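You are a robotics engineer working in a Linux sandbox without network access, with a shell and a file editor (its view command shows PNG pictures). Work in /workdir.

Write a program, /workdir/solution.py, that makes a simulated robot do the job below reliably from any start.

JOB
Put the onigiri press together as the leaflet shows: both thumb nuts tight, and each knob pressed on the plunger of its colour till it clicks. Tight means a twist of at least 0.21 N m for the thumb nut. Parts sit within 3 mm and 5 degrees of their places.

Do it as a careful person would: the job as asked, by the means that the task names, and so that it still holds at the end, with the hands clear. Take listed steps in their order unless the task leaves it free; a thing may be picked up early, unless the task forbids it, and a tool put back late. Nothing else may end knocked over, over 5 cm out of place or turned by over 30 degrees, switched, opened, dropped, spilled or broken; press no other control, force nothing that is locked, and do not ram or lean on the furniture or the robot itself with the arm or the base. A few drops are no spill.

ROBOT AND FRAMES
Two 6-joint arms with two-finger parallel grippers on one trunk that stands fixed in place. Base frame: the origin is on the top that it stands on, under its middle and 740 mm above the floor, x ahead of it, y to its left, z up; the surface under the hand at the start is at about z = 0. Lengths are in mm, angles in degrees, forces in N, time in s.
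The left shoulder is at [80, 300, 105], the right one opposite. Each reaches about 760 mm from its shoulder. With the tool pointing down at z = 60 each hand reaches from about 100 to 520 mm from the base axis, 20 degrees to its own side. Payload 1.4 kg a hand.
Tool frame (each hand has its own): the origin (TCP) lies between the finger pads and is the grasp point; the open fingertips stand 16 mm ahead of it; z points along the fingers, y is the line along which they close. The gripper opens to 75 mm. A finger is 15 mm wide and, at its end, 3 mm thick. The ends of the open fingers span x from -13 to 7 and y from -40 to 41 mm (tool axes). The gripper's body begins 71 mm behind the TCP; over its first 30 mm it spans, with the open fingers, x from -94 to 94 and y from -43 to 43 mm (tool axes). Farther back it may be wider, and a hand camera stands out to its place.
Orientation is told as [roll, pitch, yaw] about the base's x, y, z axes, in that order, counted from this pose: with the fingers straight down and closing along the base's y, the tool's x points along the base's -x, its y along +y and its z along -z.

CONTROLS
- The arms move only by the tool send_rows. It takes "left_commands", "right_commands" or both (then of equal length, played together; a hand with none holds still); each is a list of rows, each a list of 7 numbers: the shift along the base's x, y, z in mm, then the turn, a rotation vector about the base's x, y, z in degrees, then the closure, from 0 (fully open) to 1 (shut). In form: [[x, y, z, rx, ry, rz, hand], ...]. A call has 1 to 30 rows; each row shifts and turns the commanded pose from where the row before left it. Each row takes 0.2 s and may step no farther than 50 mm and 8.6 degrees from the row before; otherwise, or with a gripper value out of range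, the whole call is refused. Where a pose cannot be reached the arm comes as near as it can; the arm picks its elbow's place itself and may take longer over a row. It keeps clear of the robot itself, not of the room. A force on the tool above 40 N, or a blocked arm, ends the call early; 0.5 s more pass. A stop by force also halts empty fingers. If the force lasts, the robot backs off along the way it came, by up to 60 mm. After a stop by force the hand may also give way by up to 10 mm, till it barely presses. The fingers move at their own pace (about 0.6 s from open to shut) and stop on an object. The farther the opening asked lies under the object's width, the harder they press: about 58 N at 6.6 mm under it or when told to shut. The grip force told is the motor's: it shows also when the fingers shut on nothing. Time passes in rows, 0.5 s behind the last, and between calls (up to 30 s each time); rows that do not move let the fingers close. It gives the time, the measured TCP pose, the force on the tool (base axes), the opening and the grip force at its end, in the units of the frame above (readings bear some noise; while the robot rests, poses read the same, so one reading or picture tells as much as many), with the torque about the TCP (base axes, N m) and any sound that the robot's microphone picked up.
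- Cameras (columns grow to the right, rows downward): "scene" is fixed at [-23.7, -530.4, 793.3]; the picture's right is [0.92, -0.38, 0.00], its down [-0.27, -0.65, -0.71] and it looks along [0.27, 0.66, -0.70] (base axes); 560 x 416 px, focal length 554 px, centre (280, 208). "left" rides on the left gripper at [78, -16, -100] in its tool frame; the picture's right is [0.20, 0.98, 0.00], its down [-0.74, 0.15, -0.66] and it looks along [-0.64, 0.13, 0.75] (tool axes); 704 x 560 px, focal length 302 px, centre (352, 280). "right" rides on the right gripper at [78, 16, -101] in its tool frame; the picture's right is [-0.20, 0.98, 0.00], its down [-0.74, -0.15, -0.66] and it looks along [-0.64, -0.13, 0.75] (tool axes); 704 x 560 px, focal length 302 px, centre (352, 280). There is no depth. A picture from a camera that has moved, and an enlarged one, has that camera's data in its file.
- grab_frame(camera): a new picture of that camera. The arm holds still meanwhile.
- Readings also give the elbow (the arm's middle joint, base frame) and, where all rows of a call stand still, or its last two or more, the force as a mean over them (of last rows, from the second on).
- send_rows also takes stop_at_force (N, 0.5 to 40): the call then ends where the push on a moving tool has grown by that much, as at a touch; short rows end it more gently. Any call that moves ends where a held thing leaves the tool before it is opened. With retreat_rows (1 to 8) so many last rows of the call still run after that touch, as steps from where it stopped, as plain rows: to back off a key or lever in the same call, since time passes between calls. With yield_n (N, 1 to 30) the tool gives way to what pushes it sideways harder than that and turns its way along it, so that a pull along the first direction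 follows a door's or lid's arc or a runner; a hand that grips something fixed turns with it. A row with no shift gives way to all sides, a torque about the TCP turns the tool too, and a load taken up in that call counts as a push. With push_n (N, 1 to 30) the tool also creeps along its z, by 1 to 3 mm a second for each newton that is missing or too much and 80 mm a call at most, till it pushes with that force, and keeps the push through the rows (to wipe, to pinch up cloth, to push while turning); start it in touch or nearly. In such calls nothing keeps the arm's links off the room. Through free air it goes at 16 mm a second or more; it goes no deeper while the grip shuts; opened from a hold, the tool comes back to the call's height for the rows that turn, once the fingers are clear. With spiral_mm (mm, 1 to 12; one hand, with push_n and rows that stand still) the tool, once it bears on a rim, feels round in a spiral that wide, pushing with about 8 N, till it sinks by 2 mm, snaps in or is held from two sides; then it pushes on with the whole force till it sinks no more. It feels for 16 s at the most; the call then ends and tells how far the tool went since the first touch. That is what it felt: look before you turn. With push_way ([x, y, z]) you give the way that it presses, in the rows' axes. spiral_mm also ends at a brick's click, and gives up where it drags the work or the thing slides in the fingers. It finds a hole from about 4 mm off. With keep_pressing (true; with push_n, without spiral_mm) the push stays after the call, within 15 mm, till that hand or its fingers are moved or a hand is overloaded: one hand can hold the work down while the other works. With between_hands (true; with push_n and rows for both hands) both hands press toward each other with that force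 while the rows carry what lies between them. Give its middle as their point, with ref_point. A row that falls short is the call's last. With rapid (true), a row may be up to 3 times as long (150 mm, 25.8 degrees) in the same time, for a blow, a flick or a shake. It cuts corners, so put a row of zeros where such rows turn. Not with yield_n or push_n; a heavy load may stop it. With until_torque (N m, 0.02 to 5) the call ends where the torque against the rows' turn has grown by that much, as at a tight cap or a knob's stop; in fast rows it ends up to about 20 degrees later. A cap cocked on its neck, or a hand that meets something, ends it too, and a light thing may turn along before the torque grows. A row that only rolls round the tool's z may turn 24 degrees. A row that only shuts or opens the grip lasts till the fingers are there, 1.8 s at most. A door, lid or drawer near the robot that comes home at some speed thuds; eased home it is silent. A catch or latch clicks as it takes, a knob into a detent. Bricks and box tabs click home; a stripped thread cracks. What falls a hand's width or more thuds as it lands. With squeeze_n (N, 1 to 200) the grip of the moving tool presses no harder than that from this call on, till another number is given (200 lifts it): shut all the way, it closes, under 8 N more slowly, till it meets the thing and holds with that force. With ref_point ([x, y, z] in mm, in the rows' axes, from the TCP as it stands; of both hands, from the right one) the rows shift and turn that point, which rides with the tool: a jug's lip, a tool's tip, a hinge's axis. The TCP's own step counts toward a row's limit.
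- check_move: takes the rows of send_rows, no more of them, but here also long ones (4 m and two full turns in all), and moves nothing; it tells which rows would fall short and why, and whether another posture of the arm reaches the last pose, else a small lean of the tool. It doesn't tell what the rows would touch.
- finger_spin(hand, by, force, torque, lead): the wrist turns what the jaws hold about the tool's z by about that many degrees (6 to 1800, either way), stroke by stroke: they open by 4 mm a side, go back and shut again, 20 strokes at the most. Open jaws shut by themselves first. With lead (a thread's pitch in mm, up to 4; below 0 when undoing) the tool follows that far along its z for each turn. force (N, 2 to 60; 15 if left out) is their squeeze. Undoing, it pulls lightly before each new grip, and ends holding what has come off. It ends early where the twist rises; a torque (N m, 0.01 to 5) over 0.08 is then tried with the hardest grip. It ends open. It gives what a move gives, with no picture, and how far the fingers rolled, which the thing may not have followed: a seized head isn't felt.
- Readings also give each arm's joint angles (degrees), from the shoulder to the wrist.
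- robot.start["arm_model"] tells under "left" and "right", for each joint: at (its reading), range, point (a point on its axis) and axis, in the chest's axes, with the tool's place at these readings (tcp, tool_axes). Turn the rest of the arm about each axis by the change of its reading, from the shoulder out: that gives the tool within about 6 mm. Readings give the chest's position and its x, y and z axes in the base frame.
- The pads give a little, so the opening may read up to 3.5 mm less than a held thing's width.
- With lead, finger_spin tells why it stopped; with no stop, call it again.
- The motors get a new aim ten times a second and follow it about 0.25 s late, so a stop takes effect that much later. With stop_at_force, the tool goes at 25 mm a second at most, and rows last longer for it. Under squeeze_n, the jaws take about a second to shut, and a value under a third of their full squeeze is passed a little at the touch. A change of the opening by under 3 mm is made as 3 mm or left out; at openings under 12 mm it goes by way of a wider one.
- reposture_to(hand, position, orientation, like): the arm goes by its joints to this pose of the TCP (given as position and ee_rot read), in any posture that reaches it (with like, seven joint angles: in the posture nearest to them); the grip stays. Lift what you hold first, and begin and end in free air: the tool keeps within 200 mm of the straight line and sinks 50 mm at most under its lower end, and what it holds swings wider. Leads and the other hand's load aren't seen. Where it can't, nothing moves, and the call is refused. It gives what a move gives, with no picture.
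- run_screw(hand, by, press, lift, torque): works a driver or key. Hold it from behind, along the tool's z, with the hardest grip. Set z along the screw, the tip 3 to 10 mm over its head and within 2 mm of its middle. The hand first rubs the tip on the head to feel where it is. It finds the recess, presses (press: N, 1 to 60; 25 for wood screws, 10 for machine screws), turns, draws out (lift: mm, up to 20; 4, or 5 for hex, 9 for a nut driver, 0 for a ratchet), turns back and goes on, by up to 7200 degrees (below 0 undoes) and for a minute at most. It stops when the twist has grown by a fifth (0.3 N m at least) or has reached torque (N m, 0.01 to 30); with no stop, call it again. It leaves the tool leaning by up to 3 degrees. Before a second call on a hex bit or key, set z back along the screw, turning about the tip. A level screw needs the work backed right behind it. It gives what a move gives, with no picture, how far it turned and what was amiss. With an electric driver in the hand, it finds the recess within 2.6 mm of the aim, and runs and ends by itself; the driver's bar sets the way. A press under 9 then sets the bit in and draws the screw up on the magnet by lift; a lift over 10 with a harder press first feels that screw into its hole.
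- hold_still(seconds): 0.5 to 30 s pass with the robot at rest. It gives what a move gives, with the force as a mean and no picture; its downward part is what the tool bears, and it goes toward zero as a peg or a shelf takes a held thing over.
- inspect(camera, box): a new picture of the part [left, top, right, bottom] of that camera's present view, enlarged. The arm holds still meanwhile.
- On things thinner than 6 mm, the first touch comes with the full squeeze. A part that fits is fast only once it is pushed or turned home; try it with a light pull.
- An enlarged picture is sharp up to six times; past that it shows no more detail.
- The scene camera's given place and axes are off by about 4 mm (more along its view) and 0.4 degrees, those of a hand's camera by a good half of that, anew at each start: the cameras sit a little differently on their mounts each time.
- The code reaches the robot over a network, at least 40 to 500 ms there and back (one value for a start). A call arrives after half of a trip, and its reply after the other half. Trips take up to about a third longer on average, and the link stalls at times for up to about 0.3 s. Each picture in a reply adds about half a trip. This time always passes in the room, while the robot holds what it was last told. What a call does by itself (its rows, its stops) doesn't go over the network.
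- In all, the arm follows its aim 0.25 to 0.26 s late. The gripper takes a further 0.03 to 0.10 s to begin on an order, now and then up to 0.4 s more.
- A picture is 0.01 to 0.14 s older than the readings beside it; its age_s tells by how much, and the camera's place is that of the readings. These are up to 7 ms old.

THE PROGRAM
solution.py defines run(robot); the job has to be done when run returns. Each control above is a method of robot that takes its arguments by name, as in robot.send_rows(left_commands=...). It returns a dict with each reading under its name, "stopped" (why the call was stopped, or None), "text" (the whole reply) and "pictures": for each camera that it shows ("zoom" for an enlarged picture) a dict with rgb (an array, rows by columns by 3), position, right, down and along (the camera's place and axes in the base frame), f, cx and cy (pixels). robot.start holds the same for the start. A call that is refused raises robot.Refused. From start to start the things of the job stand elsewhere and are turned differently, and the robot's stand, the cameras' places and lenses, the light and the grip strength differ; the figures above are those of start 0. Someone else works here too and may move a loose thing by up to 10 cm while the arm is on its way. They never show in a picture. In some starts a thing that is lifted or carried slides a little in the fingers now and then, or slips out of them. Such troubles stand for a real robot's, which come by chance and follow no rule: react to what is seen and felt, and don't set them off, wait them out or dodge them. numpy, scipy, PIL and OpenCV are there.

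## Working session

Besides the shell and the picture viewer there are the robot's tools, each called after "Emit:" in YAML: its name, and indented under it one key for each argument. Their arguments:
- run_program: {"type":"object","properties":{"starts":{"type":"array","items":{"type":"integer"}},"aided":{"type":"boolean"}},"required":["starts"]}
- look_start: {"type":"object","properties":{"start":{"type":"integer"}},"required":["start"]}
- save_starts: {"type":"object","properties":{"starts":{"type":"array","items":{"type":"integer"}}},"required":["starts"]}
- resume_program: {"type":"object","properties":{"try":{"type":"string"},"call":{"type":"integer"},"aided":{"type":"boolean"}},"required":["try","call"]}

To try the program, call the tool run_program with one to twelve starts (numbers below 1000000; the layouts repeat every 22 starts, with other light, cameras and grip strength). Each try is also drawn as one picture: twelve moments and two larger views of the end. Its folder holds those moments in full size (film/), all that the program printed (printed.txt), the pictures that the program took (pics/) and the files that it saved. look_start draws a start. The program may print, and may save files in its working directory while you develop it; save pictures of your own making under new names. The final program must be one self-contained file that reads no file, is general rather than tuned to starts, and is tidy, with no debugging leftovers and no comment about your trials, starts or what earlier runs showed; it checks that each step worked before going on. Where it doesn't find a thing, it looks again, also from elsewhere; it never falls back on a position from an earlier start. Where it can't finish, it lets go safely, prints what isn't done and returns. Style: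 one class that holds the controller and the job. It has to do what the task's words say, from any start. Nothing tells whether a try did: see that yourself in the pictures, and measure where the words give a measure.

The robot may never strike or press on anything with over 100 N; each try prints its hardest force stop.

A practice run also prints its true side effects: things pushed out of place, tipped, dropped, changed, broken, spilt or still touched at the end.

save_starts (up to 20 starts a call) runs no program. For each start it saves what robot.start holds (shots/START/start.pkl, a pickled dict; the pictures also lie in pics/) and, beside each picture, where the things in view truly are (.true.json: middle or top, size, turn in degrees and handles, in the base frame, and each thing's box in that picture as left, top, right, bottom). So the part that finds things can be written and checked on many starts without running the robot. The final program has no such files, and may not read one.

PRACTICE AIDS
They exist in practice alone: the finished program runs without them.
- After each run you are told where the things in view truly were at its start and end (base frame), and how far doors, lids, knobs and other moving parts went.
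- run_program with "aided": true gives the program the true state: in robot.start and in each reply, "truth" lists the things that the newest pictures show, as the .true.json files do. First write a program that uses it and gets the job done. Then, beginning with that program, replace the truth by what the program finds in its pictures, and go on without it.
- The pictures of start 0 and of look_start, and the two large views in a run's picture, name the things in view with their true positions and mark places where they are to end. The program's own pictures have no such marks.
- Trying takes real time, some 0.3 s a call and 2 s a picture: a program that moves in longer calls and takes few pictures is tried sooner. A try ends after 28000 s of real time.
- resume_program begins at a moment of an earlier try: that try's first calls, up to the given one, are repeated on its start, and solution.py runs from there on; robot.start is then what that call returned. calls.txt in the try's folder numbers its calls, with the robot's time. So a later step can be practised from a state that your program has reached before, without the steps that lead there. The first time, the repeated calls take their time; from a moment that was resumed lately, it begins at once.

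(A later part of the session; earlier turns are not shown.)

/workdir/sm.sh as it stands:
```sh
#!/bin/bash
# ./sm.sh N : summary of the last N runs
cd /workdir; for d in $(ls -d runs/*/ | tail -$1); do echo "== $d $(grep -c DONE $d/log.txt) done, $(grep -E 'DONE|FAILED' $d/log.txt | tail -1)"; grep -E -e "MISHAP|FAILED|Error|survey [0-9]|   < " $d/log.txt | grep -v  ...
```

Emit:
run_program:
  starts: [110,111,112,113,114,115,116,117,118,119,120,121]

```text
start 110: the program ran to its end; ended at 979 s after 624 calls; force stops 0; side effects: none; picture: runs/033_start110/film.png
truly, at the start (base frame, mm): onigiri press base middle [350.0, 170.0, 57.0], turned -90.0 degrees; mould plate middle [466.0, 161.0, 9.0], turned -90.0 degrees; heart ring middle [191.0, 306.0, 18.0], turned 64.0 degrees; heart plunger middle [236.0, 131.0, 45.0], turned -85.0 degrees; triangle ring middle [384.0, 364.0, 18.0], turned 90.0 degrees; triangle plunger middle [257.0, -39.0, 45.0], turned -96.0 degrees; round ring middle [449.0, -56.0, 18.0], turned 137.0 degrees; round plunger middle [353.0, -85.0, 45.0], turned 124.0 degrees; guide bar middle [532.0, 115.0, 6.0], turned -92.0 degrees; pink knob middle [158.0, 206.0, 15.0], turned -42.0 degrees; yellow knob middle [243.0, 209.0, 15.0], turned 163.0 degrees; green knob middle [338.0, -13.0, 15.0], turned 94.0 degrees; thumb nut middle [462.0, 291.0, 9.0], turned -92.0 degrees; thumb nut middle [478.0, 348.0, 9.0], turned 67.0 degrees; green divider middle [320.0, -275.0, 25.0], turned -90.0 degrees; green divider middle [320.0, -235.0, 25.0], turned -90.0 degrees
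truly, at the end (base frame, mm): onigiri press base middle [350.0, 170.0, 57.0], turned -90.0 degrees; mould plate middle [350.0, 170.0, 29.0], turned -90.0 degrees; heart ring middle [349.0, 233.0, 49.0], turned -90.0 degrees; heart plunger middle [349.0, 233.0, 82.0], turned -89.0 degrees; triangle ring middle [347.0, 174.0, 49.0], turned 30.0 degrees; triangle plunger middle [353.0, 170.0, 82.0], turned -88.0 degrees; round ring middle [349.0, 107.0, 49.0], turned 122.0 degrees; round plunger middle [348.0, 107.0, 82.0], turned 141.0 degrees; guide bar middle [350.0, 169.0, 97.0], turned -90.0 degrees; pink knob middle [349.0, 233.0, 128.0], turned -57.0 degrees; yellow knob middle [349.0, 170.0, 128.0], turned 140.0 degrees; green knob middle [348.0, 107.0, 128.0], turned 139.0 degrees; thumb nut middle [350.0, 286.0, 111.0], turned 155.0 degrees; thumb nut middle [349.0, 54.0, 111.0], turned 26.0 degrees; pink band middle [240.0, -390.0, 50.0], turned -90.0 degrees; bento box middle [370.0, -425.0, 23.0], turned -90.0 degrees
END [] cpu 44

start 111: the program ran to its end; ended at 840 s after 632 calls; force stops 0; side effects: none; picture: runs/033_start111/film.png
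truly, at the start (base frame, mm): onigiri press base middle [256.0, 129.0, 57.0], turned -94.0 degrees; mould plate middle [404.0, 135.0, 9.0], turned -88.0 degrees; heart ring middle [110.0, 169.0, 18.0], turned 117.0 degrees; heart plunger middle [163.0, -55.0, 45.0], turned 8.0 degrees; triangle ring middle [93.0, 37.0, 18.0], turned 11.0 degrees; triangle plunger middle [296.0, -105.0, 45.0], turned 114.0 degrees; round ring middle [429.0, -131.0, 18.0], turned 81.0 degrees; round plunger middle [398.0, -35.0, 45.0], turned 71.0 degrees; guide bar middle [489.0, 144.0, 6.0], turned 91.0 degrees; pink knob middle [282.0, 338.0, 15.0], turned 60.0 degrees; yellow knob middle [160.0, 252.0, 15.0], turned -112.0 degrees; green knob middle [170.0, 311.0, 15.0], turned 162.0 degrees; thumb nut middle [351.0, 325.0, 9.0], turned 0.0 degrees; thumb nut middle [454.0, 333.0, 9.0], turned 32.0 degrees; upper bento tier middle [405.0, -265.0, 26.0], turned -87.0 degrees; green divider middle [270.0, -285.0, 25.0], turned -90.0 degrees
truly, at the end (base frame, mm): onigiri press base middle [256.0, 129.0, 57.0], turned -94.0 degrees; mould plate middle [257.0, 128.0, 29.0], turned -94.0 degrees; heart ring middle [260.0, 191.0, 49.0], turned -92.0 degrees; heart plunger middle [259.0, 190.0, 82.0], turned -92.0 degrees; triangle ring middle [254.0, 126.0, 49.0], turned 147.0 degrees; triangle plunger middle [255.0, 126.0, 82.0], turned 148.0 degrees; round ring middle [253.0, 65.0, 49.0], turned 59.0 degrees; round plunger middle [253.0, 65.0, 82.0], turned 71.0 degrees; guide bar middle [256.0, 128.0, 97.0], turned 86.0 degrees; pink knob middle [260.0, 190.0, 128.0], turned 29.0 degrees; yellow knob middle [257.0, 129.0, 128.0], turned 67.0 degrees; green knob middle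 [253.0, 65.0, 128.0], turned -51.0 degrees; thumb nut middle [265.0, 245.0, 111.0], turned -25.0 degrees; thumb nut middle [248.0, 13.0, 111.0], turned -70.0 degrees; pink band middle [190.0, -440.0, 50.0], turned -90.0 degrees; bento box middle [320.0, -475.0, 23.0], turned -90.0 degrees
END [] cpu 41

start 112: the program ran to its end; ended at 784 s after 587 calls; force stops 0; side effects: none; picture: runs/033_start112/film.png
truly, at the start (base frame, mm): onigiri press base middle [283.0, 172.0, 57.0], turned -90.0 degrees; mould plate middle [395.0, 146.0, 9.0], turned -84.0 degrees; heart ring middle [94.0, -11.0, 18.0], turned 75.0 degrees; heart plunger middle [323.0, -74.0, 45.0], turned -158.0 degrees; triangle ring middle [152.0, 191.0, 18.0], turned 71.0 degrees; triangle plunger middle [169.0, 66.0, 45.0], turned -72.0 degrees; round ring middle [223.0, -79.0, 18.0], turned -136.0 degrees; round plunger middle [373.0, -2.0, 45.0], turned -19.0 degrees; guide bar middle [473.0, 80.0, 6.0], turned -91.0 degrees; pink knob middle [378.0, 398.0, 15.0], turned 65.0 degrees; yellow knob middle [227.0, 375.0, 15.0], turned 119.0 degrees; green knob middle [194.0, 280.0, 15.0], turned 102.0 degrees; thumb nut middle [474.0, 397.0, 9.0], turned 18.0 degrees; thumb nut middle [413.0, 333.0, 9.0], turned -44.0 degrees; upper bento tier middle [405.0, -215.0, 26.0], turned -87.0 degrees; green divider middle [270.0, -275.0, 25.0], turned -90.0 degrees
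truly, at the end (base frame, mm): onigiri press base middle [283.0, 172.0, 57.0], turned -90.0 degrees; mould plate middle [283.0, 171.0, 29.0], turned -90.0 degrees; heart ring middle [282.0, 234.0, 49.0], turned -89.0 degrees; heart plunger middle [281.0, 234.0, 82.0], turned -89.0 degrees; triangle ring middle [281.0, 175.0, 49.0], turned 30.0 degrees; triangle plunger middle [287.0, 172.0, 82.0], turned -89.0 degrees; round ring middle [283.0, 108.0, 49.0], turned -136.0 degrees; round plunger middle [283.0, 107.0, 82.0], turned -21.0 degrees; guide bar middle [282.0, 171.0, 97.0], turned -90.0 degrees; pink knob middle [281.0, 234.0, 128.0], turned 40.0 degrees; yellow knob middle [283.0, 172.0, 128.0], turned 42.0 degrees; green knob middle [283.0, 107.0, 128.0], turned -121.0 degrees; thumb nut middle [283.0, 56.0, 111.0], turned -61.0 degrees; thumb nut middle [282.0, 288.0, 111.0], turned -112.0 degrees; pink band middle [190.0, -390.0, 50.0], turned -90.0 degrees; bento box middle [320.0, -425.0, 23.0], turned -90.0 degrees
END [] cpu 51

start 113: the program ran to its end; ended at 918 s after 613 calls; force stops 0; side effects: none; picture: runs/033_start113/film.png
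truly, at the start (base frame, mm): onigiri press base middle [326.0, 270.0, 57.0], turned -91.0 degrees; mould plate middle [420.0, 260.0, 9.0], turned -89.0 degrees; heart ring middle [345.0, 483.0, 18.0], turned 91.0 degrees; heart plunger middle [185.0, 194.0, 45.0], turned -44.0 degrees; triangle ring middle [232.0, 308.0, 18.0], turned -101.0 degrees; triangle plunger middle [246.0, 1.0, 45.0], turned -25.0 degrees; round ring middle [151.0, 97.0, 18.0], turned -132.0 degrees; round plunger middle [455.0, 94.0, 45.0], turned -86.0 degrees; guide bar middle [527.0, 230.0, 6.0], turned -95.0 degrees; pink knob middle [212.0, 381.0, 15.0], turned 165.0 degrees; yellow knob middle [420.0, 447.0, 15.0], turned 8.0 degrees; green knob middle [145.0, 297.0, 15.0], turned 121.0 degrees; thumb nut middle [133.0, 420.0, 9.0], turned 21.0 degrees; thumb nut middle [470.0, 396.0, 9.0], turned -95.0 degrees; folded blue t-shirt middle [205.0, 659.0, 30.0], turned -89.0 degrees; folded blue t-shirt middle [211.0, 665.0, 10.0], turned -91.0 degrees
truly, at the end (base frame, mm): onigiri press base middle [326.0, 270.0, 57.0], turned -91.0 degrees; mould plate middle [326.0, 269.0, 29.0], turned -91.0 degrees; heart ring middle [326.0, 332.0, 49.0], turned -91.0 degrees; heart plunger middle [326.0, 331.0, 82.0], turned -91.0 degrees; triangle ring middle [323.0, 272.0, 49.0], turned 30.0 degrees; triangle plunger middle [323.0, 271.0, 82.0], turned 30.0 degrees; round ring middle [325.0, 207.0, 49.0], turned 0.0 degrees; round plunger middle [326.0, 207.0, 82.0], turned -70.0 degrees; guide bar middle [326.0, 269.0, 97.0], turned 89.0 degrees; pink knob middle [327.0, 331.0, 128.0], turned 120.0 degrees; yellow knob middle [325.0, 268.0, 128.0], turned 12.0 degrees; green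 knob middle [326.0, 207.0, 128.0], turned -55.0 degrees; thumb nut middle [324.0, 154.0, 111.0], turned -22.0 degrees; thumb nut middle [328.0, 386.0, 111.0], turned -113.0 degrees; pink band middle [240.0, -290.0, 50.0], turned -90.0 degrees; bento box middle [370.0, -325.0, 23.0], turned -90.0 degrees
END [] cpu 64

start 114: the program ran to its end; ended at 805 s after 659 calls; force stops 0; side effects: none; picture: runs/033_start114/film.png
truly, at the start (base frame, mm): onigiri press base middle [349.0, 174.0, 57.0], turned -87.0 degrees; mould plate middle [453.0, 175.0, 9.0], turned -91.0 degrees; heart ring middle [324.0, 363.0, 18.0], turned 136.0 degrees; heart plunger middle [307.0, -76.0, 45.0], turned 130.0 degrees; triangle ring middle [238.0, 109.0, 18.0], turned 103.0 degrees; triangle plunger middle [477.0, -70.0, 45.0], turned 78.0 degrees; round ring middle [123.0, 103.0, 18.0], turned -118.0 degrees; round plunger middle [376.0, -38.0, 45.0], turned -1.0 degrees; guide bar middle [520.0, 177.0, 6.0], turned -88.0 degrees; pink knob middle [223.0, 302.0, 15.0], turned -164.0 degrees; yellow knob middle [225.0, 378.0, 15.0], turned 53.0 degrees; green knob middle [143.0, 314.0, 15.0], turned 90.0 degrees; thumb nut middle [460.0, 386.0, 9.0], turned -101.0 degrees; thumb nut middle [439.0, 321.0, 9.0], turned 119.0 degrees; green divider middle [320.0, -275.0, 25.0], turned -90.0 degrees; green divider middle [320.0, -235.0, 25.0], turned -90.0 degrees
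truly, at the end (base frame, mm): onigiri press base middle [348.0, 173.0, 57.0], turned -88.0 degrees; mould plate middle [348.0, 174.0, 29.0], turned -88.0 degrees; heart ring middle [345.0, 236.0, 49.0], turned -88.0 degrees; heart plunger middle [346.0, 236.0, 82.0], turned -88.0 degrees; triangle ring middle [346.0, 177.0, 49.0], turned 32.0 degrees; triangle plunger middle [346.0, 169.0, 82.0], turned 150.0 degrees; round ring middle [351.0, 110.0, 49.0], turned 20.0 degrees; round plunger middle [352.0, 110.0, 82.0], turned 2.0 degrees; guide bar middle [348.0, 173.0, 97.0], turned -88.0 degrees; pink knob middle [346.0, 236.0, 128.0], turned 134.0 degrees; yellow knob middle [348.0, 173.0, 128.0], turned -33.0 degrees; green knob middle [352.0, 110.0, 128.0], turned -89.0 degrees; thumb nut middle [352.0, 58.0, 111.0], turned -154.0 degrees; thumb nut middle [344.0, 289.0, 111.0], turned 115.0 degrees; pink band middle [240.0, -390.0, 50.0], turned -90.0 degrees; bento box middle [370.0, -425.0, 23.0], turned -90.0 degrees
END [] cpu 43

start 115: the program ran to its end; ended at 773 s after 611 calls; force stops 0; side effects: none; picture: runs/033_start115/film.png
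truly, at the start (base frame, mm): onigiri press base middle [364.0, 183.0, 57.0], turned -90.0 degrees; mould plate middle [465.0, 170.0, 9.0], turned -88.0 degrees; heart ring middle [187.0, 376.0, 18.0], turned 123.0 degrees; heart plunger middle [105.0, 135.0, 45.0], turned 74.0 degrees; triangle ring middle [101.0, 58.0, 18.0], turned 153.0 degrees; triangle plunger middle [253.0, 5.0, 45.0], turned -172.0 degrees; round ring middle [212.0, 185.0, 18.0], turned -95.0 degrees; round plunger middle [186.0, -77.0, 45.0], turned -74.0 degrees; guide bar middle [534.0, 145.0, 6.0], turned -89.0 degrees; pink knob middle [266.0, 109.0, 15.0], turned 69.0 degrees; yellow knob middle [375.0, 359.0, 15.0], turned -156.0 degrees; green knob middle [229.0, 274.0, 15.0], turned 94.0 degrees; thumb nut middle [509.0, 396.0, 9.0], turned -7.0 degrees; thumb nut middle [519.0, 315.0, 9.0], turned 105.0 degrees; green divider middle [320.0, -275.0, 25.0], turned -90.0 degrees; green divider middle [320.0, -235.0, 25.0], turned -90.0 degrees
truly, at the end (base frame, mm): onigiri press base middle [364.0, 183.0, 57.0], turned -90.0 degrees; mould plate middle [364.0, 183.0, 29.0], turned -90.0 degrees; heart ring middle [363.0, 245.0, 49.0], turned -90.0 degrees; heart plunger middle [363.0, 244.0, 82.0], turned -89.0 degrees; triangle ring middle [369.0, 183.0, 49.0], turned -90.0 degrees; triangle plunger middle [367.0, 183.0, 82.0], turned -89.0 degrees; round ring middle [364.0, 120.0, 49.0], turned 23.0 degrees; round plunger middle [364.0, 120.0, 82.0], turned -29.0 degrees; guide bar middle [364.0, 182.0, 97.0], turned -90.0 degrees; pink knob middle [363.0, 244.0, 128.0], turned 146.0 degrees; yellow knob middle [363.0, 183.0, 128.0], turned 87.0 degrees; green knob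 middle [364.0, 120.0, 128.0], turned 34.0 degrees; thumb nut middle [364.0, 67.0, 111.0], turned -63.0 degrees; thumb nut middle [364.0, 299.0, 111.0], turned 65.0 degrees; pink band middle [240.0, -390.0, 50.0], turned -90.0 degrees; bento box middle [370.0, -425.0, 23.0], turned -90.0 degrees
END [] cpu 41

start 116: the program ran to its end; ended at 99 s after 69 calls; force stops 0; side effects: none; picture: runs/033_start116/film.png
truly, at the start (base frame, mm): onigiri press base middle [357.0, 344.0, 57.0], turned -97.0 degrees; mould plate middle [469.0, 393.0, 9.0], turned -93.0 degrees; heart ring middle [150.0, 489.0, 18.0], turned -68.0 degrees; heart plunger middle [298.0, 132.0, 45.0], turned -120.0 degrees; triangle ring middle [216.0, 292.0, 18.0], turned -127.0 degrees; triangle plunger middle [499.0, 134.0, 45.0], turned -119.0 degrees; round ring middle [148.0, 140.0, 18.0], turned -59.0 degrees; round plunger middle [240.0, 410.0, 45.0], turned 170.0 degrees; guide bar middle [540.0, 370.0, 6.0], turned -91.0 degrees; pink knob middle [69.0, 564.0, 15.0], turned 20.0 degrees; yellow knob middle [244.0, 568.0, 15.0], turned -159.0 degrees; green knob middle [179.0, 410.0, 15.0], turned -150.0 degrees; thumb nut middle [425.0, 611.0, 9.0], turned -179.0 degrees; thumb nut middle [320.0, 563.0, 9.0], turned -126.0 degrees; bento box middle [370.0, -225.0, 23.0], turned -90.0 degrees; folded blue t-shirt middle [205.0, 759.0, 30.0], turned -89.0 degrees
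truly, at the end (base frame, mm): onigiri press base middle [357.0, 344.0, 57.0], turned -97.0 degrees; mould plate middle [406.0, 141.0, 13.0], turned 60.0 degrees; heart plunger middle [298.0, 132.0, 45.0], turned -120.0 degrees; triangle ring middle [216.0, 292.0, 18.0], turned -127.0 degrees; triangle plunger middle [499.0, 134.0, 45.0], turned -119.0 degrees; round ring middle [148.0, 140.0, 18.0], turned -59.0 degrees; round plunger middle [240.0, 410.0, 45.0], turned 170.0 degrees; guide bar middle [540.0, 370.0, 6.0], turned -91.0 degrees; pink knob middle [69.0, 564.0, 15.0], turned 20.0 degrees; yellow knob middle [244.0, 568.0, 15.0], turned -159.0 degrees; green knob middle [179.0, 410.0, 15.0], turned -150.0 degrees; thumb nut middle [320.0, 563.0, 9.0], turned -126.0 degrees; green divider middle [320.0, 45.0, 25.0], turned -90.0 degrees; green divider middle [320.0, 5.0, 25.0], turned -90.0 degrees; green divider middle [320.0, -35.0, 25.0], turned -90.0 degrees; divider rack middle [320.0, -15.0, 9.0], turned -90.0 degrees
CRASH

start 117: the program ran to its end; ended at 838 s after 653 calls; force stops 0; side effects: none; picture: runs/033_start117/film.png
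truly, at the start (base frame, mm): onigiri press base middle [367.0, 207.0, 57.0], turned -91.0 degrees; mould plate middle [467.0, 215.0, 9.0], turned -87.0 degrees; heart ring middle [247.0, 211.0, 18.0], turned -47.0 degrees; heart plunger middle [325.0, -35.0, 45.0], turned 144.0 degrees; triangle ring middle [243.0, 314.0, 18.0], turned 28.0 degrees; triangle plunger middle [113.0, 41.0, 45.0], turned -55.0 degrees; round ring middle [232.0, 43.0, 18.0], turned -149.0 degrees; guide bar middle [534.0, 220.0, 6.0], turned -89.0 degrees; pink knob middle [289.0, 389.0, 15.0], turned -176.0 degrees; yellow knob middle [76.0, 111.0, 15.0], turned 20.0 degrees; thumb nut middle [387.0, 407.0, 9.0], turned -104.0 degrees; thumb nut middle [165.0, 279.0, 9.0], turned 60.0 degrees; bento box middle [370.0, -375.0, 23.0], turned -90.0 degrees; green divider middle [320.0, -225.0, 25.0], turned -90.0 degrees; green divider middle [320.0, -185.0, 25.0], turned -90.0 degrees; bento lid middle [500.0, -375.0, 20.0], turned -92.0 degrees
truly, at the end (base frame, mm): onigiri press base middle [367.0, 207.0, 57.0], turned -91.0 degrees; mould plate middle [367.0, 208.0, 29.0], turned -91.0 degrees; heart ring middle [368.0, 271.0, 49.0], turned -91.0 degrees; heart plunger middle [368.0, 272.0, 82.0], turned -90.0 degrees; triangle ring middle [372.0, 208.0, 49.0], turned -91.0 degrees; triangle plunger middle [365.0, 204.0, 82.0], turned 150.0 degrees; round ring middle [365.0, 144.0, 49.0], turned -15.0 degrees; round plunger middle [366.0, 145.0, 82.0], turned -173.0 degrees; guide bar middle [368.0, 208.0, 97.0], turned -91.0 degrees; pink knob middle [368.0, 272.0, 128.0], turned 153.0 degrees; yellow knob middle [367.0, 207.0, 128.0], turned 38.0 degrees; green knob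 middle [366.0, 145.0, 128.0], turned 130.0 degrees; thumb nut middle [369.0, 323.0, 111.0], turned -107.0 degrees; thumb nut middle [365.0, 91.0, 111.0], turned 67.0 degrees; pink band middle [240.0, -340.0, 50.0], turned -90.0 degrees; bento box middle [370.0, -375.0, 23.0], turned -90.0 degrees
END [] cpu 43

start 118: the program ran to its end; ended at 560 s after 438 calls; force stops 0; side effects: none; picture: runs/033_start118/film.png
truly, at the start (base frame, mm): onigiri press base middle [357.0, 134.0, 57.0], turned -91.0 degrees; mould plate middle [457.0, 142.0, 9.0], turned -89.0 degrees; heart ring middle [251.0, 294.0, 18.0], turned -176.0 degrees; heart plunger middle [446.0, -40.0, 45.0], turned 6.0 degrees; triangle ring middle [160.0, 286.0, 18.0], turned 168.0 degrees; triangle plunger middle [280.0, -75.0, 45.0], turned 101.0 degrees; round ring middle [159.0, -95.0, 18.0], turned -132.0 degrees; round plunger middle [130.0, 89.0, 45.0], turned -65.0 degrees; guide bar middle [527.0, 91.0, 6.0], turned -87.0 degrees; pink knob middle [229.0, 97.0, 15.0], turned 28.0 degrees; yellow knob middle [250.0, 21.0, 15.0], turned -48.0 degrees; green knob middle [391.0, 360.0, 15.0], turned -5.0 degrees; thumb nut middle [112.0, 192.0, 9.0], turned 39.0 degrees; thumb nut middle [337.0, 324.0, 9.0], turned 133.0 degrees; green divider middle [320.0, -285.0, 25.0], turned -90.0 degrees; upper bento tier middle [455.0, -265.0, 26.0], turned -87.0 degrees
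truly, at the end (base frame, mm): onigiri press base middle [357.0, 134.0, 57.0], turned -91.0 degrees; mould plate middle [357.0, 133.0, 29.0], turned -91.0 degrees; heart ring middle [357.0, 197.0, 49.0], turned -91.0 degrees; heart plunger middle [357.0, 197.0, 82.0], turned -91.0 degrees; triangle ring middle [355.0, 137.0, 49.0], turned 30.0 degrees; triangle plunger middle [356.0, 130.0, 82.0], turned 150.0 degrees; round ring middle [356.0, 71.0, 49.0], turned -130.0 degrees; round plunger middle [356.0, 71.0, 82.0], turned -22.0 degrees; guide bar middle [357.0, 135.0, 97.0], turned -91.0 degrees; pink knob middle [229.0, 97.0, 15.0], turned 28.0 degrees; yellow knob middle [250.0, 21.0, 15.0], turned -48.0 degrees; green knob middle [391.0, 360.0, 15.0], turned -5.0 degrees; thumb nut middle [358.0, 250.0, 119.0], turned 180.0 degrees; thumb nut middle [337.0, 324.0, 9.0], turned 133.0 degrees; pink band middle [240.0, -440.0, 50.0], turned -90.0 degrees; green divider middle [320.0, -325.0, 25.0], turned -90.0 degrees
Trying again, as the base is not to be found.
Trying again, as no free way for the arm.
Trying again, as no free way for the arm.
Trying again, as no free way for the arm.
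Trying again, as no free way for the arm.
Trying again, as no free way for the arm.
Trying again, as no free way for the arm.
Trying again, as no free way for the arm.
Trying again, as no free way for the arm.
END ['first thumb nut', 'second thumb nut', 'pink knob', 'yellow knob', 'green knob'] cpu 88

start 119: the program ran to its end; ended at 540 s after 445 calls; force stops 0; side effects: none; picture: runs/033_start119/film.png
truly, at the start (base frame, mm): onigiri press base middle [350.0, 170.0, 57.0], turned -90.0 degrees; mould plate middle [474.0, 230.0, 9.0], turned 90.0 degrees; heart ring middle [232.0, 127.0, 18.0], turned -118.0 degrees; heart plunger middle [255.0, -14.0, 45.0], turned 172.0 degrees; triangle ring middle [370.0, -75.0, 18.0], turned -19.0 degrees; triangle plunger middle [194.0, 50.0, 45.0], turned 98.0 degrees; round ring middle [182.0, 249.0, 18.0], turned -72.0 degrees; round plunger middle [454.0, -69.0, 45.0], turned -78.0 degrees; guide bar middle [540.0, 170.0, 6.0], turned -91.0 degrees; pink knob middle [401.0, 346.0, 15.0], turned 42.0 degrees; yellow knob middle [190.0, 352.0, 15.0], turned -21.0 degrees; green knob middle [341.0, 384.0, 15.0], turned -35.0 degrees; thumb nut middle [263.0, 244.0, 9.0], turned -122.0 degrees; thumb nut middle [526.0, 392.0, 9.0], turned 99.0 degrees; green divider middle [320.0, -275.0, 25.0], turned -90.0 degrees; green divider middle [320.0, -235.0, 25.0], turned -90.0 degrees
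truly, at the end (base frame, mm): onigiri press base middle [350.0, 170.0, 57.0], turned -90.0 degrees; mould plate middle [350.0, 170.0, 29.0], turned -91.0 degrees; heart ring middle [350.0, 233.0, 49.0], turned -91.0 degrees; heart plunger middle [349.0, 232.0, 82.0], turned -91.0 degrees; triangle ring middle [347.0, 174.0, 49.0], turned 30.0 degrees; triangle plunger middle [347.0, 166.0, 82.0], turned 149.0 degrees; round ring middle [349.0, 107.0, 49.0], turned -18.0 degrees; round plunger middle [348.0, 108.0, 82.0], turned -70.0 degrees; guide bar middle [350.0, 169.0, 97.0], turned -90.0 degrees; yellow knob middle [190.0, 352.0, 15.0], turned -21.0 degrees; green knob middle [341.0, 384.0, 15.0], turned -35.0 degrees; thumb nut middle [350.0, 54.0, 119.0], turned -44.0 degrees; thumb nut middle [350.0, 286.0, 111.0], turned 17.0 degrees; pink band middle [240.0, -390.0, 50.0], turned -90.0 degrees; bento box middle [370.0, -425.0, 23.0], turned -90.0 degrees; green divider middle [320.0, -275.0, 25.0], turned -90.0 degrees
Trying again, as no free way for the arm.
Trying again, as no free way for the arm.
Trying again, as no free way for the arm.
Trying again, as no free way for the arm.
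Trying again, as no free way for the arm.
Trying again, as no free way for the arm.
Trying again, as no free way for the arm.
Trying again, as no free way for the arm.
Trying again, as no free way for the arm.
END ['second thumb nut', 'pink knob', 'yellow knob', 'green knob'] cpu 34

start 120: the program ran to its end; ended at 771 s after 616 calls; force stops 0; side effects: none; picture: runs/033_start120/film.png
truly, at the start (base frame, mm): onigiri press base middle [350.0, 170.0, 57.0], turned -90.0 degrees; mould plate middle [472.0, 182.0, 9.0], turned -87.0 degrees; heart ring middle [117.0, 97.0, 18.0], turned -21.0 degrees; heart plunger middle [305.0, -56.0, 45.0], turned 21.0 degrees; triangle ring middle [201.0, 65.0, 18.0], turned -121.0 degrees; triangle plunger middle [140.0, 232.0, 45.0], turned -89.0 degrees; round ring middle [495.0, -57.0, 18.0], turned -170.0 degrees; round plunger middle [180.0, -124.0, 45.0], turned -56.0 degrees; guide bar middle [540.0, 170.0, 6.0], turned -91.0 degrees; pink knob middle [320.0, 394.0, 15.0], turned 74.0 degrees; yellow knob middle [271.0, 149.0, 15.0], turned -168.0 degrees; green knob middle [463.0, 328.0, 15.0], turned -14.0 degrees; thumb nut middle [241.0, 224.0, 9.0], turned -148.0 degrees; thumb nut middle [236.0, 345.0, 9.0], turned 118.0 degrees; green divider middle [320.0, -275.0, 25.0], turned -90.0 degrees; green divider middle [320.0, -235.0, 25.0], turned -90.0 degrees
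truly, at the end (base frame, mm): onigiri press base middle [349.0, 170.0, 57.0], turned -90.0 degrees; mould plate middle [350.0, 170.0, 29.0], turned -90.0 degrees; heart ring middle [350.0, 233.0, 49.0], turned -90.0 degrees; heart plunger middle [350.0, 234.0, 82.0], turned -89.0 degrees; triangle ring middle [354.0, 170.0, 49.0], turned -90.0 degrees; triangle plunger middle [348.0, 167.0, 82.0], turned 151.0 degrees; round ring middle [349.0, 107.0, 49.0], turned 176.0 degrees; round plunger middle [349.0, 107.0, 82.0], turned -7.0 degrees; guide bar middle [350.0, 170.0, 97.0], turned -90.0 degrees; pink knob middle [350.0, 234.0, 128.0], turned 43.0 degrees; yellow knob middle [350.0, 170.0, 128.0], turned 179.0 degrees; green knob middle [349.0, 107.0, 128.0], turned -27.0 degrees; thumb nut middle [350.0, 286.0, 111.0], turned -115.0 degrees; thumb nut middle [349.0, 54.0, 111.0], turned 22.0 degrees; pink band middle [240.0, -390.0, 50.0], turned -90.0 degrees; bento box middle [370.0, -425.0, 23.0], turned -90.0 degrees
END [] cpu 39

start 121: the program ran to its end; ended at 1367 s after 851 calls; force stops 0; side effects: none; picture: runs/033_start121/film.png
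truly, at the start (base frame, mm): onigiri press base middle [360.0, 513.0, 57.0], turned -89.0 degrees; mould plate middle [467.0, 475.0, 9.0], turned -88.0 degrees; heart ring middle [233.0, 554.0, 18.0], turned -172.0 degrees; heart plunger middle [280.0, 212.0, 45.0], turned -177.0 degrees; triangle ring middle [158.0, 382.0, 18.0], turned -144.0 degrees; triangle plunger middle [197.0, 291.0, 45.0], turned -38.0 degrees; round ring middle [372.0, 227.0, 18.0], turned -85.0 degrees; round plunger middle [449.0, 293.0, 45.0], turned -163.0 degrees; guide bar middle [540.0, 470.0, 6.0], turned -91.0 degrees; pink knob middle [198.0, 637.0, 15.0], turned 158.0 degrees; yellow knob middle [248.0, 446.0, 15.0], turned -29.0 degrees; green knob middle [505.0, 641.0, 15.0], turned 178.0 degrees; thumb nut middle [60.0, 514.0, 9.0], turned -156.0 degrees; thumb nut middle [361.0, 696.0, 9.0], turned 90.0 degrees; bento box middle [370.0, -125.0, 23.0], turned -90.0 degrees; bento lid middle [500.0, -125.0, 20.0], turned -92.0 degrees
truly, at the end (base frame, mm): onigiri press base middle [360.0, 513.0, 57.0], turned -89.0 degrees; mould plate middle [360.0, 513.0, 29.0], turned -90.0 degrees; heart ring middle [356.0, 572.0, 52.0], turned -89.0 degrees; heart plunger middle [360.0, 577.0, 106.0], turned -93.0 degrees; triangle ring middle [357.0, 510.0, 49.0], turned 150.0 degrees; triangle plunger middle [364.0, 513.0, 82.0], turned -90.0 degrees; round ring middle [360.0, 450.0, 49.0], turned 3.0 degrees; round plunger middle [360.0, 450.0, 82.0], turned -146.0 degrees; guide bar middle [360.0, 512.0, 97.0], turned -88.0 degrees; pink knob middle [368.0, 588.0, 150.0], turned 107.0 degrees; yellow knob middle [360.0, 513.0, 128.0], turned -53.0 degrees; green knob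 middle [360.0, 450.0, 128.0], turned 151.0 degrees; thumb nut middle [363.0, 397.0, 111.0], turned 116.0 degrees; thumb nut middle [357.0, 629.0, 111.0], turned -153.0 degrees; bento box middle [370.0, -125.0, 23.0], turned -90.0 degrees; folded blue t-shirt middle [205.0, 859.0, 30.0], turned -89.0 degrees
CRASH
```

```bash
cd /workdir; ./sm.sh 12 170 6
```

```text
== runs/033_start110/ 13 done, [615 t966] DONE green knob wall 1289
[17 t32] survey 14 5
[273 t399]    < send_rows stopped in row 12 (left hand): the force on the tool changed by as much as was asked; the commanded pose now lies on the row's line, as far alon
== runs/033_start111/ 13 done, [621 t826] DONE green knob wall 1077
[19 t30] survey 14 6
[281 t335]    < send_rows stopped in row 11 (left hand): the force on the tool changed by as much as was asked; the commanded pose now lies on the row's line, as far alon
== runs/033_start112/ 13 done, [576 t770] DONE green knob wall 997
[25 t56] survey 14 8
== runs/033_start113/ 13 done, [602 t903] DONE green knob wall 1135
[56 t109] survey 14 19
== runs/033_start114/ 13 done, [652 t794] DONE green knob wall 1083
[27 t37] survey 14 7
[183 t204]    < send_rows stopped in row 7 (left hand): the force on the tool changed by as much as was asked; the commanded pose now lies on the row's line, as far along
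== runs/033_start115/ 13 done, [604 t764] DONE green knob wall 1052
[21 t30] survey 14 5
== runs/033_start116/ 0 done, 
[36 t55] survey 14 9
AttributeError: Can't get local object 'Spy.__getattr__.<locals>.call'
== runs/033_start117/ 13 done, [647 t828] DONE green knob wall 1087
[25 t36] survey 14 7
== runs/033_start118/ 9 done, [392 t505] DONE guide bar wall 606
[27 t40] survey 14 7
[106 t116]    < send_rows None left hand out of reach, approached as far as the arm can: row 2 (row 2: the arm would meet the robot's body; short by 7.0 mm and 0.0 degree
[293 t310]    < send_rows None left hand out of reach, approached as far as the arm can: row 7 (row 7: joint 4 at its end (1 is at the shoulder); short by 28.0 mm and 7.0
[359 t465] MISHAP RuntimeError('the base is not to be found') | step:2071 < assemble:2094
[386 t497]    < send_rows stopped in row 12 (left hand): the force on the tool changed by as much as was asked; the commanded pose now lies on the row's line, as far alon
[421 t538] MISHAP RuntimeError('no free way for the arm') | travel:1280 < tighten:1981 < step:2079 < assemble:2094
== runs/033_start119/ 9 done, [402 t492] DONE first thumb nut wall 659
[25 t42] survey 14 8
[431 t523] MISHAP RuntimeError('no free way for the arm') | travel:1280 < tighten:1981 < step:2079 < assemble:2094
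[433 t526] MISHAP RuntimeError('no free way for the arm') | travel:1280 < tighten:1981 < step:2079 < assemble:2094
[435 t529] MISHAP RuntimeError('no free way for the arm') | travel:1280 < tighten:1981 < step:2079 < assemble:2094
[437 t531] MISHAP RuntimeError('no free way for the arm') | travel:1280 < tighten:1981 < step:2079 < assemble:2094
[438 t532] MISHAP RuntimeError('no free way for the arm') | travel:1280 < tighten:1981 < step:2079 < assemble:2094
== runs/033_start120/ 13 done, [609 t762] DONE green knob wall 1018
[21 t30] survey 14 6
== runs/033_start121/ 13 done, [760 t1221] DONE green knob wall 1603
[1 t2]    < send_rows None the right forearm leant on something, up to 7 N
[2 t4]    < send_rows None the right forearm leant on something, up to 6 N
[4 t10]    < send_rows None the right forearm leant on something, up to 6 N
[7 t18]    < send_rows None the right forearm leant on something, up to 6 N
[9 t22]    < send_rows None the right forearm leant on something, up to 6 N
[12 t28]    < send_rows None the right forearm leant on something, up to 7 N
```

```bash
cd /workdir && tail -32 runs/033_start116/log.txt | cut -c1-220; echo; grep -v -e "forearm leant" runs/033_start121/log.txt | grep -v -e " look x" -e CHECKP -e "] stroke" -e "] grip" -e "] twist" -e "] press" -e "torque grew" | cut -c1-200 | head -40; grep -c "forearm leant" runs/033_start121/log.txt
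```

```text
  File "solution.py", line 1660, in pick
    self.find(part)
    ~~~~~~~~~^^^^^^
  File "solution.py", line 1416, in find
    if not part.sure and (part.fallen or not self.survey([part])) and not self.find_fallen(part):
                                                                          ~~~~~~~~~~~~~~~~^^^^^^
  File "solution.py", line 1465, in find_fallen
    if self.examine(part, spot, views[-6:]):
       ~~~~~~~~~~~~^^^^^^^^^^^^^^^^^^^^^^^^
  File "solution.py", line 1479, in examine
    self.dump(part, spot, views, close)  # DEV
    ~~~~~~~~~^^^^^^^^^^^^^^^^^^^^^^^^^^
  File "solution.py", line 2171, in dump
    pickle.dump(dict(part=part.name, spot=spot, close=[{**vars(v), 'cache': {}} for v in close], views=[{**vars(v), 'cache': {}, 'evidence': np.float16(v.evidence)} for v in views], truth=getattr(SPY[0], 'truth', None)),
    ~~~~~~~~~~~^^^^^^^^^^^^^^^^^^^^^^^^^^^^^^^^^^^^^^^^^^^^^^^^^^^^^^^^^^^^^^^^^^^^^^^^^^^^^^^^^^^^^^^^^^^^^^^^^^^^^^^^^^^^^^^^^^^^^^^^^^^^^^^^^^^^^^^^^^^^^^^^^^^^^^^^^^^^^^^^^^^^^^^^^^^^^^^^^^^^^^^^^^^^^^^^^^^^^^^^^^^^^
AttributeError: Can't get local object 'Spy.__getattr__.<locals>.call'

[69 t99] CHECKPOINT error call 69
[69 t99]      base sure [353.9  347.32  -0.23  -0.     0.19 -96.5 ]
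[69 t99]      guide bar sure [537.48 373.62  -0.05  -0.02  -0.13  89.26]
[69 t99]      heart ring sure [145.62 491.34  -0.06  -0.01   0.04 -67.17]
[69 t99]      heart plunger sure [ 297.16  134.42    0.13    0.13    0.05 -119.44]
[69 t99]      pink knob sure [ 63.67 565.29   0.01   0.02   0.04  -5.02]
[69 t99]      triangle ring sure [210.19 296.12  -0.2    0.04   0.07  -6.76]
[69 t99]      triangle plunger sure [495.38 139.42   0.12   0.05  -0.13   1.34]
[69 t99]      yellow knob sure [239.31 571.03  -0.     0.03   0.01  -0.52]
[69 t99]      round ring sure [146.98 141.77  -0.1    0.05   0.06   0.83]
[69 t99]      round plunger sure [237.27 412.45   0.39   0.16  -0.01   0.81]
[69 t99]      green knob sure [175.65 411.59   0.    -0.    -0.     0.99]
[69 t99]      first thumb nut sure [316.03 566.35  -0.01  -0.     0.     6.54]
[69 t99]      second thumb nut sure [421.64 615.43   0.01   0.    -0.     0.49]
[69 t99]     errors [-0.   -0.21 -0.31  0.03  0.99 -0.72  0.08  0.11  0.37  0.15 -0.28 -1.76  0.07 -0.77  0.    0.24 -0.27 -0.13  0.05  0.18  0.06] cam [ 0.39  2.82  3.4  -0.06 -0.09 -0.03]

[68 t142] survey 12 24
[68 t142] plan mould plate 10 75 2.46
[98 t185] line_up mould plate 13 [ 0.22 -2.2  -2.05 -0.49 -0.12  0.13] hand [   1.51    0.02   19.34 -179.24    0.01   15.76]
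[101 t188] line_up mould plate 13 [ 0.1  -0.97  0.26 -0.13 -0.04  0.12] hand [   1.49    0.03   19.35 -179.21    0.02   15.76]
[106 t194] line_up mould plate 13 [-0.42  0.34  0.31  0.04  0.2   0.08] hand [   1.49    0.02   19.36 -179.18    0.02   15.75]
[107 t196] lowered [ 0.49 -0.41  0.36 -0.05 -0.17  0.08] [0.5, 1.5, 3.6] None
[111 t201] confirm mould plate True [-0.01  0.32  0.5   0.28  0.04  0.05]
[111 t201] DONE mould plate wall 244
[111 t201] plan heart ring 15 72.6 0.84
[125 t224] line_up heart ring 9.5 [ 0.43 -1.03 -1.47 -0.26 -0.31  0.22] hand [  2.98  -0.23  28.65 178.28  -0.09 -23.06]
[131 t230] line_up heart ring 9.5 [ 0.59  0.16  0.09 -0.08 -0.03 -0.15] hand [  3.02  -0.23  28.59 178.27  -0.09 -23.16]
[132 t233] lowered [ 0.56  0.41  0.26 -0.    0.11 -0.28] [-4.8, -3.4, -1.1] None
[135 t236] confirm heart ring True [ 0.27  0.5   0.5   0.04  0.1  -0.45]
[135 t236] DONE heart ring wall 282
[136 t236] plan triangle ring -10 61.14 1.46
[162 t272] line_up triangle ring 9.5 [-0.94  0.35 -1.33  0.04  0.36  0.06] hand [ -6.4   -3.96  28.87 151.95  87.47  11.75]
[168 t278] line_up triangle ring 9.5 [-0.02  0.09  0.33  0.08  0.    0.09] hand [ -6.33  -3.97  28.78 151.96  87.51  11.67]
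[169 t281] lowered [ 0.98  0.83  0.89  0.6  -0.5   0.04] [0.9, 0.7, 0.2] None
[172 t284] confirm triangle ring True [ 1.1   0.26  1.13  1.08 -1.11  0.2 ]
[172 t284] DONE triangle ring wall 331
[172 t284] plan round ring 0 74.0 0.37
[186 t309] line_up round ring 9.5 [ 0.96  0.72 -0.23  0.1  -0.18 -0.11] hand [ -3.18   0.18  29.51  22.47 178.35  -0.38]
[192 t316] line_up round ring 9.5 [ 0.2  -0.25 -0.22  0.11 -0.14  0.12] hand [ -3.21   0.19  29.54  22.39 178.35  -0.4 ]
[193 t318] lowered [-1.1  -0.37 -0.03 -0.52 -0.12 -0.49] [3.2, 1.3, 4.9] None
[196 t322] confirm round ring True [-0.55 -0.08  0.15 -0.11 -0.29 -0.  ]
[196 t322] DONE round ring wall 381
[198 t324] plan heart plunger 15 36.0 0.34
[221 t356] line_up heart plunger 32.6 [ 0.02 -0.65  0.3   0.04  0.6   0.13] hand [ 11.15   0.12  58.42 169.12 -45.15 -21.13]
[222 t360] lowered [-0.59  0.73  0.54  0.44  0.38 -0.33] [1.4, 0.5, 4.3] None
[226 t365] confirm heart plunger True [-0.41  1.    0.59  0.17  0.43 -0.58]
[226 t365] DONE heart plunger wall 423
[228 t368] plan triangle plunger 10 36.0 0.73
[251 t398] line_up triangle plunger 32.6 [-0.2   0.36 -0.17  0.05  0.05  0.03] hand [   6.55   -0.13   59.72  -65.54 -158.14    5.1 ]
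[252 t402] lowered [-1.87 -0.66  0.22 -0.19 -0.02 -0.31] [2.6, 2.5, 5.2] None
[256 t408] confirm triangle plunger True [-1.23  0.27  0.24 -0.13 -0.1  -0.12]
[256 t408] DONE triangle plunger wall 468
[256 t408] plan round plunger 10 36.0 0.24
[275 t435] line_up round plunger 32.6 [ 1.06  0.21 -1.3  -0.02 -0.1   0.27] hand [   6.92    0.31   59.46    0.22 -170.54    0.3 ]
[278 t439] line_up round plunger 32.6 [-0.22  0.2   0.13 -0.   -0.12 -0.04] hand [   6.92    0.28   59.44    0.22 -170.59    0.25]
[279 t443] lowered [-0.5   0.35 -0.27 -0.15 -0.06 -0.35] [-0.6, 1.6, 1.7] None
377
```

```bash
cd /workdir && grep -v -e CHECKP -e "]     " runs/033_start116/log.txt | sed -n '12,40p' | cut -c1-200; echo; grep -v -e "forearm leant" runs/033_start121/log.txt | grep -v -e " look x" -e CHECKP -e "] stroke" -e "] grip" -e "] twist"  -e "torque grew" -e "]     " | awk '/DONE second/{p=1} p' | cut -c1-170 | head -50
```

```text
[34 t51]   look x1.0 0.6s moupla q0.87 v0.4; heaplu q0.87 v1.0; rourin q0.72 v0.3; guibar? q0.91 v0.6; triplu? q0.82 v1.0
[36 t55]   look x1.0 0.6s bas q0.80 v0.9; moupla q0.88 v1.0; heaplu q0.92 v1.0; triplu q0.84 v0.7; rourin q0.63 v1.0; rouplu q0.83 v1.0; secthunut q0.82 v1.0; guibar? q0.93 v1.0
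[36 t55] survey 14 9
[36 t55] plan mould plate 0 75 2.34
[38 t59]   look x1.0 0.2s bas~ q0.75 v0.7 c0.4; moupla q0.84 v0.9; guibar q0.92 v0.7; hearin q0.88 v0.8; pinkno q0.91 v0.9; rouplu q0.97 v0.9
[40 t61]   look x1.4 0.2s bas~ q0.66 v0.4 c0.4; moupla q0.86 v0.9; guibar q0.92 v0.3
[43 t63]   look x1.4 0.1s bas~ q0.60 v0.4 c0.4; moupla q0.88 v0.8
[50 t70] grip mould plate 55.5 56.0
[52 t71]   look x1.3 0.1s bas~ q0.61 v0.4 c0.4; guibar q0.94 v0.3; moupla q0.85 v0.5
[52 t71] put_down mould plate [404.99 144.99   0.18  -0.01   0.11  60.21] 0.1
[55 t81]   look x1.0 0.1s heaplu q0.95 v0.3; triplu q0.90 v0.9 s6; moupla q0.80 v0.5
[57 t83] lowered [-0.99 -0.45  2.8   0.    0.38 -0.3 ] [1.5, -1.4, 5.2] None
[61 t86]   look x1.4 0.2s moupla~ q0.45 v0.8; triplu q0.89 v0.9
[63 t90]   look x1.0 0.1s bas q0.72 v0.4; heaplu q0.66 v0.7; triplu q0.73 v1.0; rourin q0.53 v1.0
[63 t90] spot mould plate [371.  82.   6.] 0.93
[65 t94]   look x1.4 0.1s bas q0.66 v0.3; guibar q0.90 v0.5; heaplu q0.87 v1.0; triplu q0.90 v1.0
[67 t96]   look x1.3 0.1s guibar q0.92 v0.4; heaplu q0.79 v1.0
[69 t99]   look x1.6 0.1s bas q0.79 v0.3; guibar q0.90 v0.9; heaplu q0.80 v1.0; tririn q0.85 v0.3; triplu q0.76 v1.0; rouplu q0.91 v0.7
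[69 t99] Traceback (most recent call last):
  File "solution.py", line 2188, in run
    a.assemble(); a.leave()
    ~~~~~~~~~~^^
  File "solution.py", line 2094, in assemble
    self.step(part)
    ~~~~~~~~~^^^^^^
  File "solution.py", line 2081, in step
    self.fit(part)
    ~~~~~~~~^^^^^^
  File "solution.py", line 1880, in fit

[646 t1047] DONE second thumb nut wall 1353
[646 t1047] plan pink knob 20 55.2 0.44
[665 t1074] line_up pink knob 17.0 [ 0.15  0.47 -1.    0.08 -0.05  0.33] hand [   4.48    0.15   26.37   79.55 -140.68  -14.41]
[666 t1077] lowered [ 0.48  0.24 -0.31 -0.08 -0.31  1.14] [0.5, 1.4, 4.0] None
[667 t1079] press 3 [-1.5, -0.7, 1.6] [0.01, -0.04, -0.04] [ 0.91 -0.63 -0.13 -0.44 -0.1  -1.22] [ 0.16 -0.29  0.47 -0.23  0.5   1.37] [-0.16  1.13  0.17  1.17 -0.45 -1.4
[668 t1080] press 6 [-2.3, -1.7, 4.6] [0.03, -0.01, 0.0] [ 1.11  0.22  0.57 -0.39  0.1  -0.85] [ 0.04 -0.1   0.33 -0.08  0.4   0.9 ] [-0.12  1.92  0.73  2.06 -0.54 -1.66]
[669 t1082] press 9 [-0.4, -0.5, 9.3] [0.05, -0.01, 0.03] [ 1.48 -0.06  0.92 -0.21  0.6  -0.48] [ 0.03  0.34 -0.26  0.55  0.18  0.54] [-0.13  2.35  1.91  2.3  -0.47 -1.79
[670 t1084] press 12 [1.4, 1.2, 13.1] [-0.01, 0.04, -0.03] [ 1.81  0.17  0.78 -0.16  0.4  -0.29] [0.01 0.05 0.17 0.2  0.14 0.32] [-0.13  3.3   2.41  3.16 -0.46 -1.88]
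[671 t1086] press 15 [-1.8, -2.4, 13.9] [0.05, -0.08, 0.05] [ 2.85 -0.18  1.34 -0.13  0.41  0.09] [ 0.1  -0.14  0.64 -0.06  0.14  0.02] [-0.22  4.29  2.66  4.11 -0.48 -1.
[672 t1088]    < send_rows None heard: snap
[672 t1088] press 18 [2.2, 1.3, 17.6] [0.03, 0.04, 0.01] [ 3.21  1.61  2.2  -0.18  0.61 -0.1 ] [-0.17 -0.    0.63  0.01  0.08 -0.03] [-0.01  5.03  3.28  4.75 -0.44 -1.78]
[676 t1094] confirm pink knob True [-0.04 -1.42 -0.09 -0.11  0.16  0.  ]
[676 t1094] DONE pink knob wall 1429
[679 t1097] plan yellow knob 15 55.2 0.38
[697 t1123] line_up yellow knob 17.0 [ 0.18  0.19 -0.49  0.15  0.13 -0.22] hand [   3.25    0.12   26.42   83.81 -143.67  -11.46]
[698 t1126] lowered [ 1.    0.33 -0.44  0.18  0.   -0.32] [1.7, 1.1, 3.2] None
[699 t1128] press 3 [-1.4, 0.2, 2.4] [0.01, 0.09, 0.0] [ 0.25  0.01  0.16 -0.05  0.3   0.1 ] [ 0.04  0.25 -0.3   0.36  0.08 -0.06] [-0.04  0.5   0.88  0.09 -0.    0.03]
[700 t1129] press 6 [0.5, 0.1, 5.3] [-0.01, 0.02, 0.0] [ 0.21  0.17  0.39 -0.06  0.4  -0.  ] [ 0.01  0.37 -0.42  0.46  0.09  0.01] [-0.03  1.    1.76  0.24  0.02 -0.04]
[701 t1131] press 9 [0.0, -0.1, 9.4] [0.01, 0.04, 0.0] [ 0.27 -0.12  0.89 -0.01  0.4   0.19] [ 0.05  0.38 -0.31  0.35  0.06 -0.14] [-0.08  1.55  2.5   0.52  0.09  0.08]
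[702 t1132] press 12 [-1.7, -1.5, 9.9] [0.01, -0.02, 0.03] [ 0.7   0.38  1.27 -0.18  0.21  0.  ] [ 0.02  0.11  0.17 -0.06  0.2   0.02] [-0.07  2.38  2.88  1.1  -0.   -0.0
[703 t1134] press 15 [-2.3, -0.8, 12.8] [0.05, -0.05, 0.03] [ 0.77  0.37  1.56 -0.24  0.32  0.1 ] [ 0.06  0.2   0.11  0.01  0.28 -0.03] [-0.13  2.96  3.62  1.35 -0.11 -0.
[704 t1135]    < send_rows None heard: snap
[704 t1135] press 18 [-1.3, -1.3, 15.0] [0.0, -0.02, 0.05] [ 1.36  0.74  2.79 -0.14  0.61 -0.  ] [-0.05  0.42  0.1   0.1   0.17 -0.04] [-0.05  3.38  4.37  1.51 -0.06 -0.0
[708 t1142] confirm yellow knob True [ 2.12  1.14 -1.51 -0.4   0.46  0.  ]
[708 t1142] DONE yellow knob wall 1498
[708 t1142] plan green knob 30 55.2 0.87
[729 t1172] line_up green knob 17.0 [ 0.7  -0.86 -1.    0.06 -0.19  0.23] hand [  10.41   -0.01   26.84   57.05 -139.37  -16.23]
[735 t1179] line_up green knob 17.0 [ 0.19  1.01 -0.71  0.09  0.01 -0.25] hand [  10.32    0.     26.96   56.94 -139.39  -16.22]
[741 t1186] line_up green knob 17.0 [ 0.44  0.73 -0.09  0.18 -0.1   0.34] hand [  10.25    0.01   27.06   56.83 -139.43  -16.2 ]
[745 t1190] line_up green knob 17.0 [-0.17 -0.01  0.45  0.02  0.06  0.03] hand [  10.19    0.02   27.15   56.73 -139.45  -16.18]
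[746 t1193] lowered [ 1.53  2.08 -0.02  0.33 -0.26  0.01] [0.4, 0.0, 3.0] None
[747 t1195] press 3 [-1.9, -0.2, 1.4] [0.02, -0.01, 0.02] [ 0.81  0.76  0.36 -0.02  0.31  0.08] [-0.11  0.19 -0.11  0.24  0.03 -0.2 ] [0.11 0.5  0.84 1.6  0.26 0.13]
[748 t1197] press 6 [0.9, 0.3, 6.5] [-0.01, 0.01, -0.02] [ 1.63 -0.05  0.1  -0.01  0.5   0.07] [ 0.03  0.14 -0.09  0.45  0.12 -0.09] [0.03 1.14 1.68 3.03 0.45 0.06]
[749 t1198] press 9 [0.3, 0.4, 8.5] [0.03, -0.02, 0.0] [ 2.17 -0.56  0.11 -0.14  0.71  0.15] [ 0.21  0.18 -0.12  0.61  0.38 -0.03] [-0.17  1.72  2.58  4.38  0.41 -0.02]
[750 t1200] press 12 [-0.4, 0.6, 12.0] [0.0, 0.0, 0.0] [ 2.8  -0.17  0.54 -0.18  0.72  0.24] [ 0.17  0.12  0.09  0.46  0.41 -0.15] [-0.24  2.37  3.3   5.93  0.49  0.05]
[751 t1202] press 15 [-1.5, -1.2, 14.2] [0.04, -0.05, 0.07] [ 4.14  0.12  0.71 -0.11  1.01  0.14] [ 0.04  0.18  0.12  0.68  0.33 -0.19] [-0.2   2.94  4.16  7.1   0.65  0.
[752 t1204] press 18 [0.8, 0.6, 19.0] [0.03, -0.03, 0.01] [ 4.76 -0.17  1.22 -0.15  0.5  -0.01] [ 0.02 -0.31  0.92 -0.13  0.26 -0.01] [-0.2   4.03  4.34  9.1   0.84 -0.05
[753 t1206] press 21 [-0.3, 0.4, 19.2] [0.02, -0.16, 0.0] [ 7.42  0.35  4.5  -0.03  1.29 -0.13] [-0.1   0.31  1.03 -0.04  0.24 -0.08] [-0.09  4.26  4.89 10.52  1.03 -0.05
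[754 t1208]    < send_rows None heard: snap
[754 t1208] press 24 [0.3, 1.2, 21.4] [0.03, -0.07, 0.03] [ 9.79 -1.71  5.76  0.02  1.88  0.03] [0.3  0.45 1.24 0.17 0.5  0.07] [-0.45  4.68  5.74 11.29  0.94 -0.22]
[760 t1221] confirm green knob True [ 1.54  1.19 -0.02 -0.21  0.35  0.  ]
[760 t1221] DONE green knob wall 1603
[760 t1221] plan pink knob 20 55.2 0.62
[780 t1248] line_up pink knob 17.0 [-0.17  0.09 -1.9   0.01 -0.   -0.14] hand [   4.45    0.07   26.12   99.21 -130.09  -17.75]
[781 t1251]    < send_rows stopped in row 6 (left hand): the force on the tool changed by as much as was asked; the commanded pose now lies on the row's line, as far alon
[781 t1251] lowered [ 0.39  0.06 -1.29 -0.05  0.04 -0.24] [-1.7, -1.0, -1.9] stopped in row 6 (left hand): the force on the tool changed by as much as was asked; the comm
[782 t1253] press 3 [-0.4, 0.5, 4.8] [-0.03, 0.05, 0.01] [ 0.35 -0.14  0.4  -0.09  0.11 -0.  ] [ 0.06  0.03  0.07 -0.    0.13  0.05] [-0.06  0.81  0.56  0.84  0.   -0.08]
[783 t1254] press 6 [-1.2, -1.5, 4.1] [0.03, 0.04, -0.02] [ 1.04  0.52  0.7  -0.12  0.11 -0.1 ] [-0.05 -0.08  0.34 -0.16  0.13  0.04] [ 0.02  1.73  0.94  1.79  0.07 -0.14
[784 t1256] press 9 [-0.5, -0.5, 8.0] [0.02, 0.03, 0.0] [ 0.95  0.04  1.05 -0.2   0.31 -0.1 ] [0.07 0.13 0.09 0.06 0.29 0.16] [-0.08  2.39  1.78  2.37 -0.02 -0.3 ]
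[785 t1258] press 12 [-0.5, -1.0, 10.1] [0.07, -0.01, -0.01] [ 1.3   0.5   1.5  -0.09  0.5  -0.1 ] [-0.03  0.31 -0.09  0.27  0.18  0.05] [-0.02  2.96  2.7   2.82  0.07 -0
```

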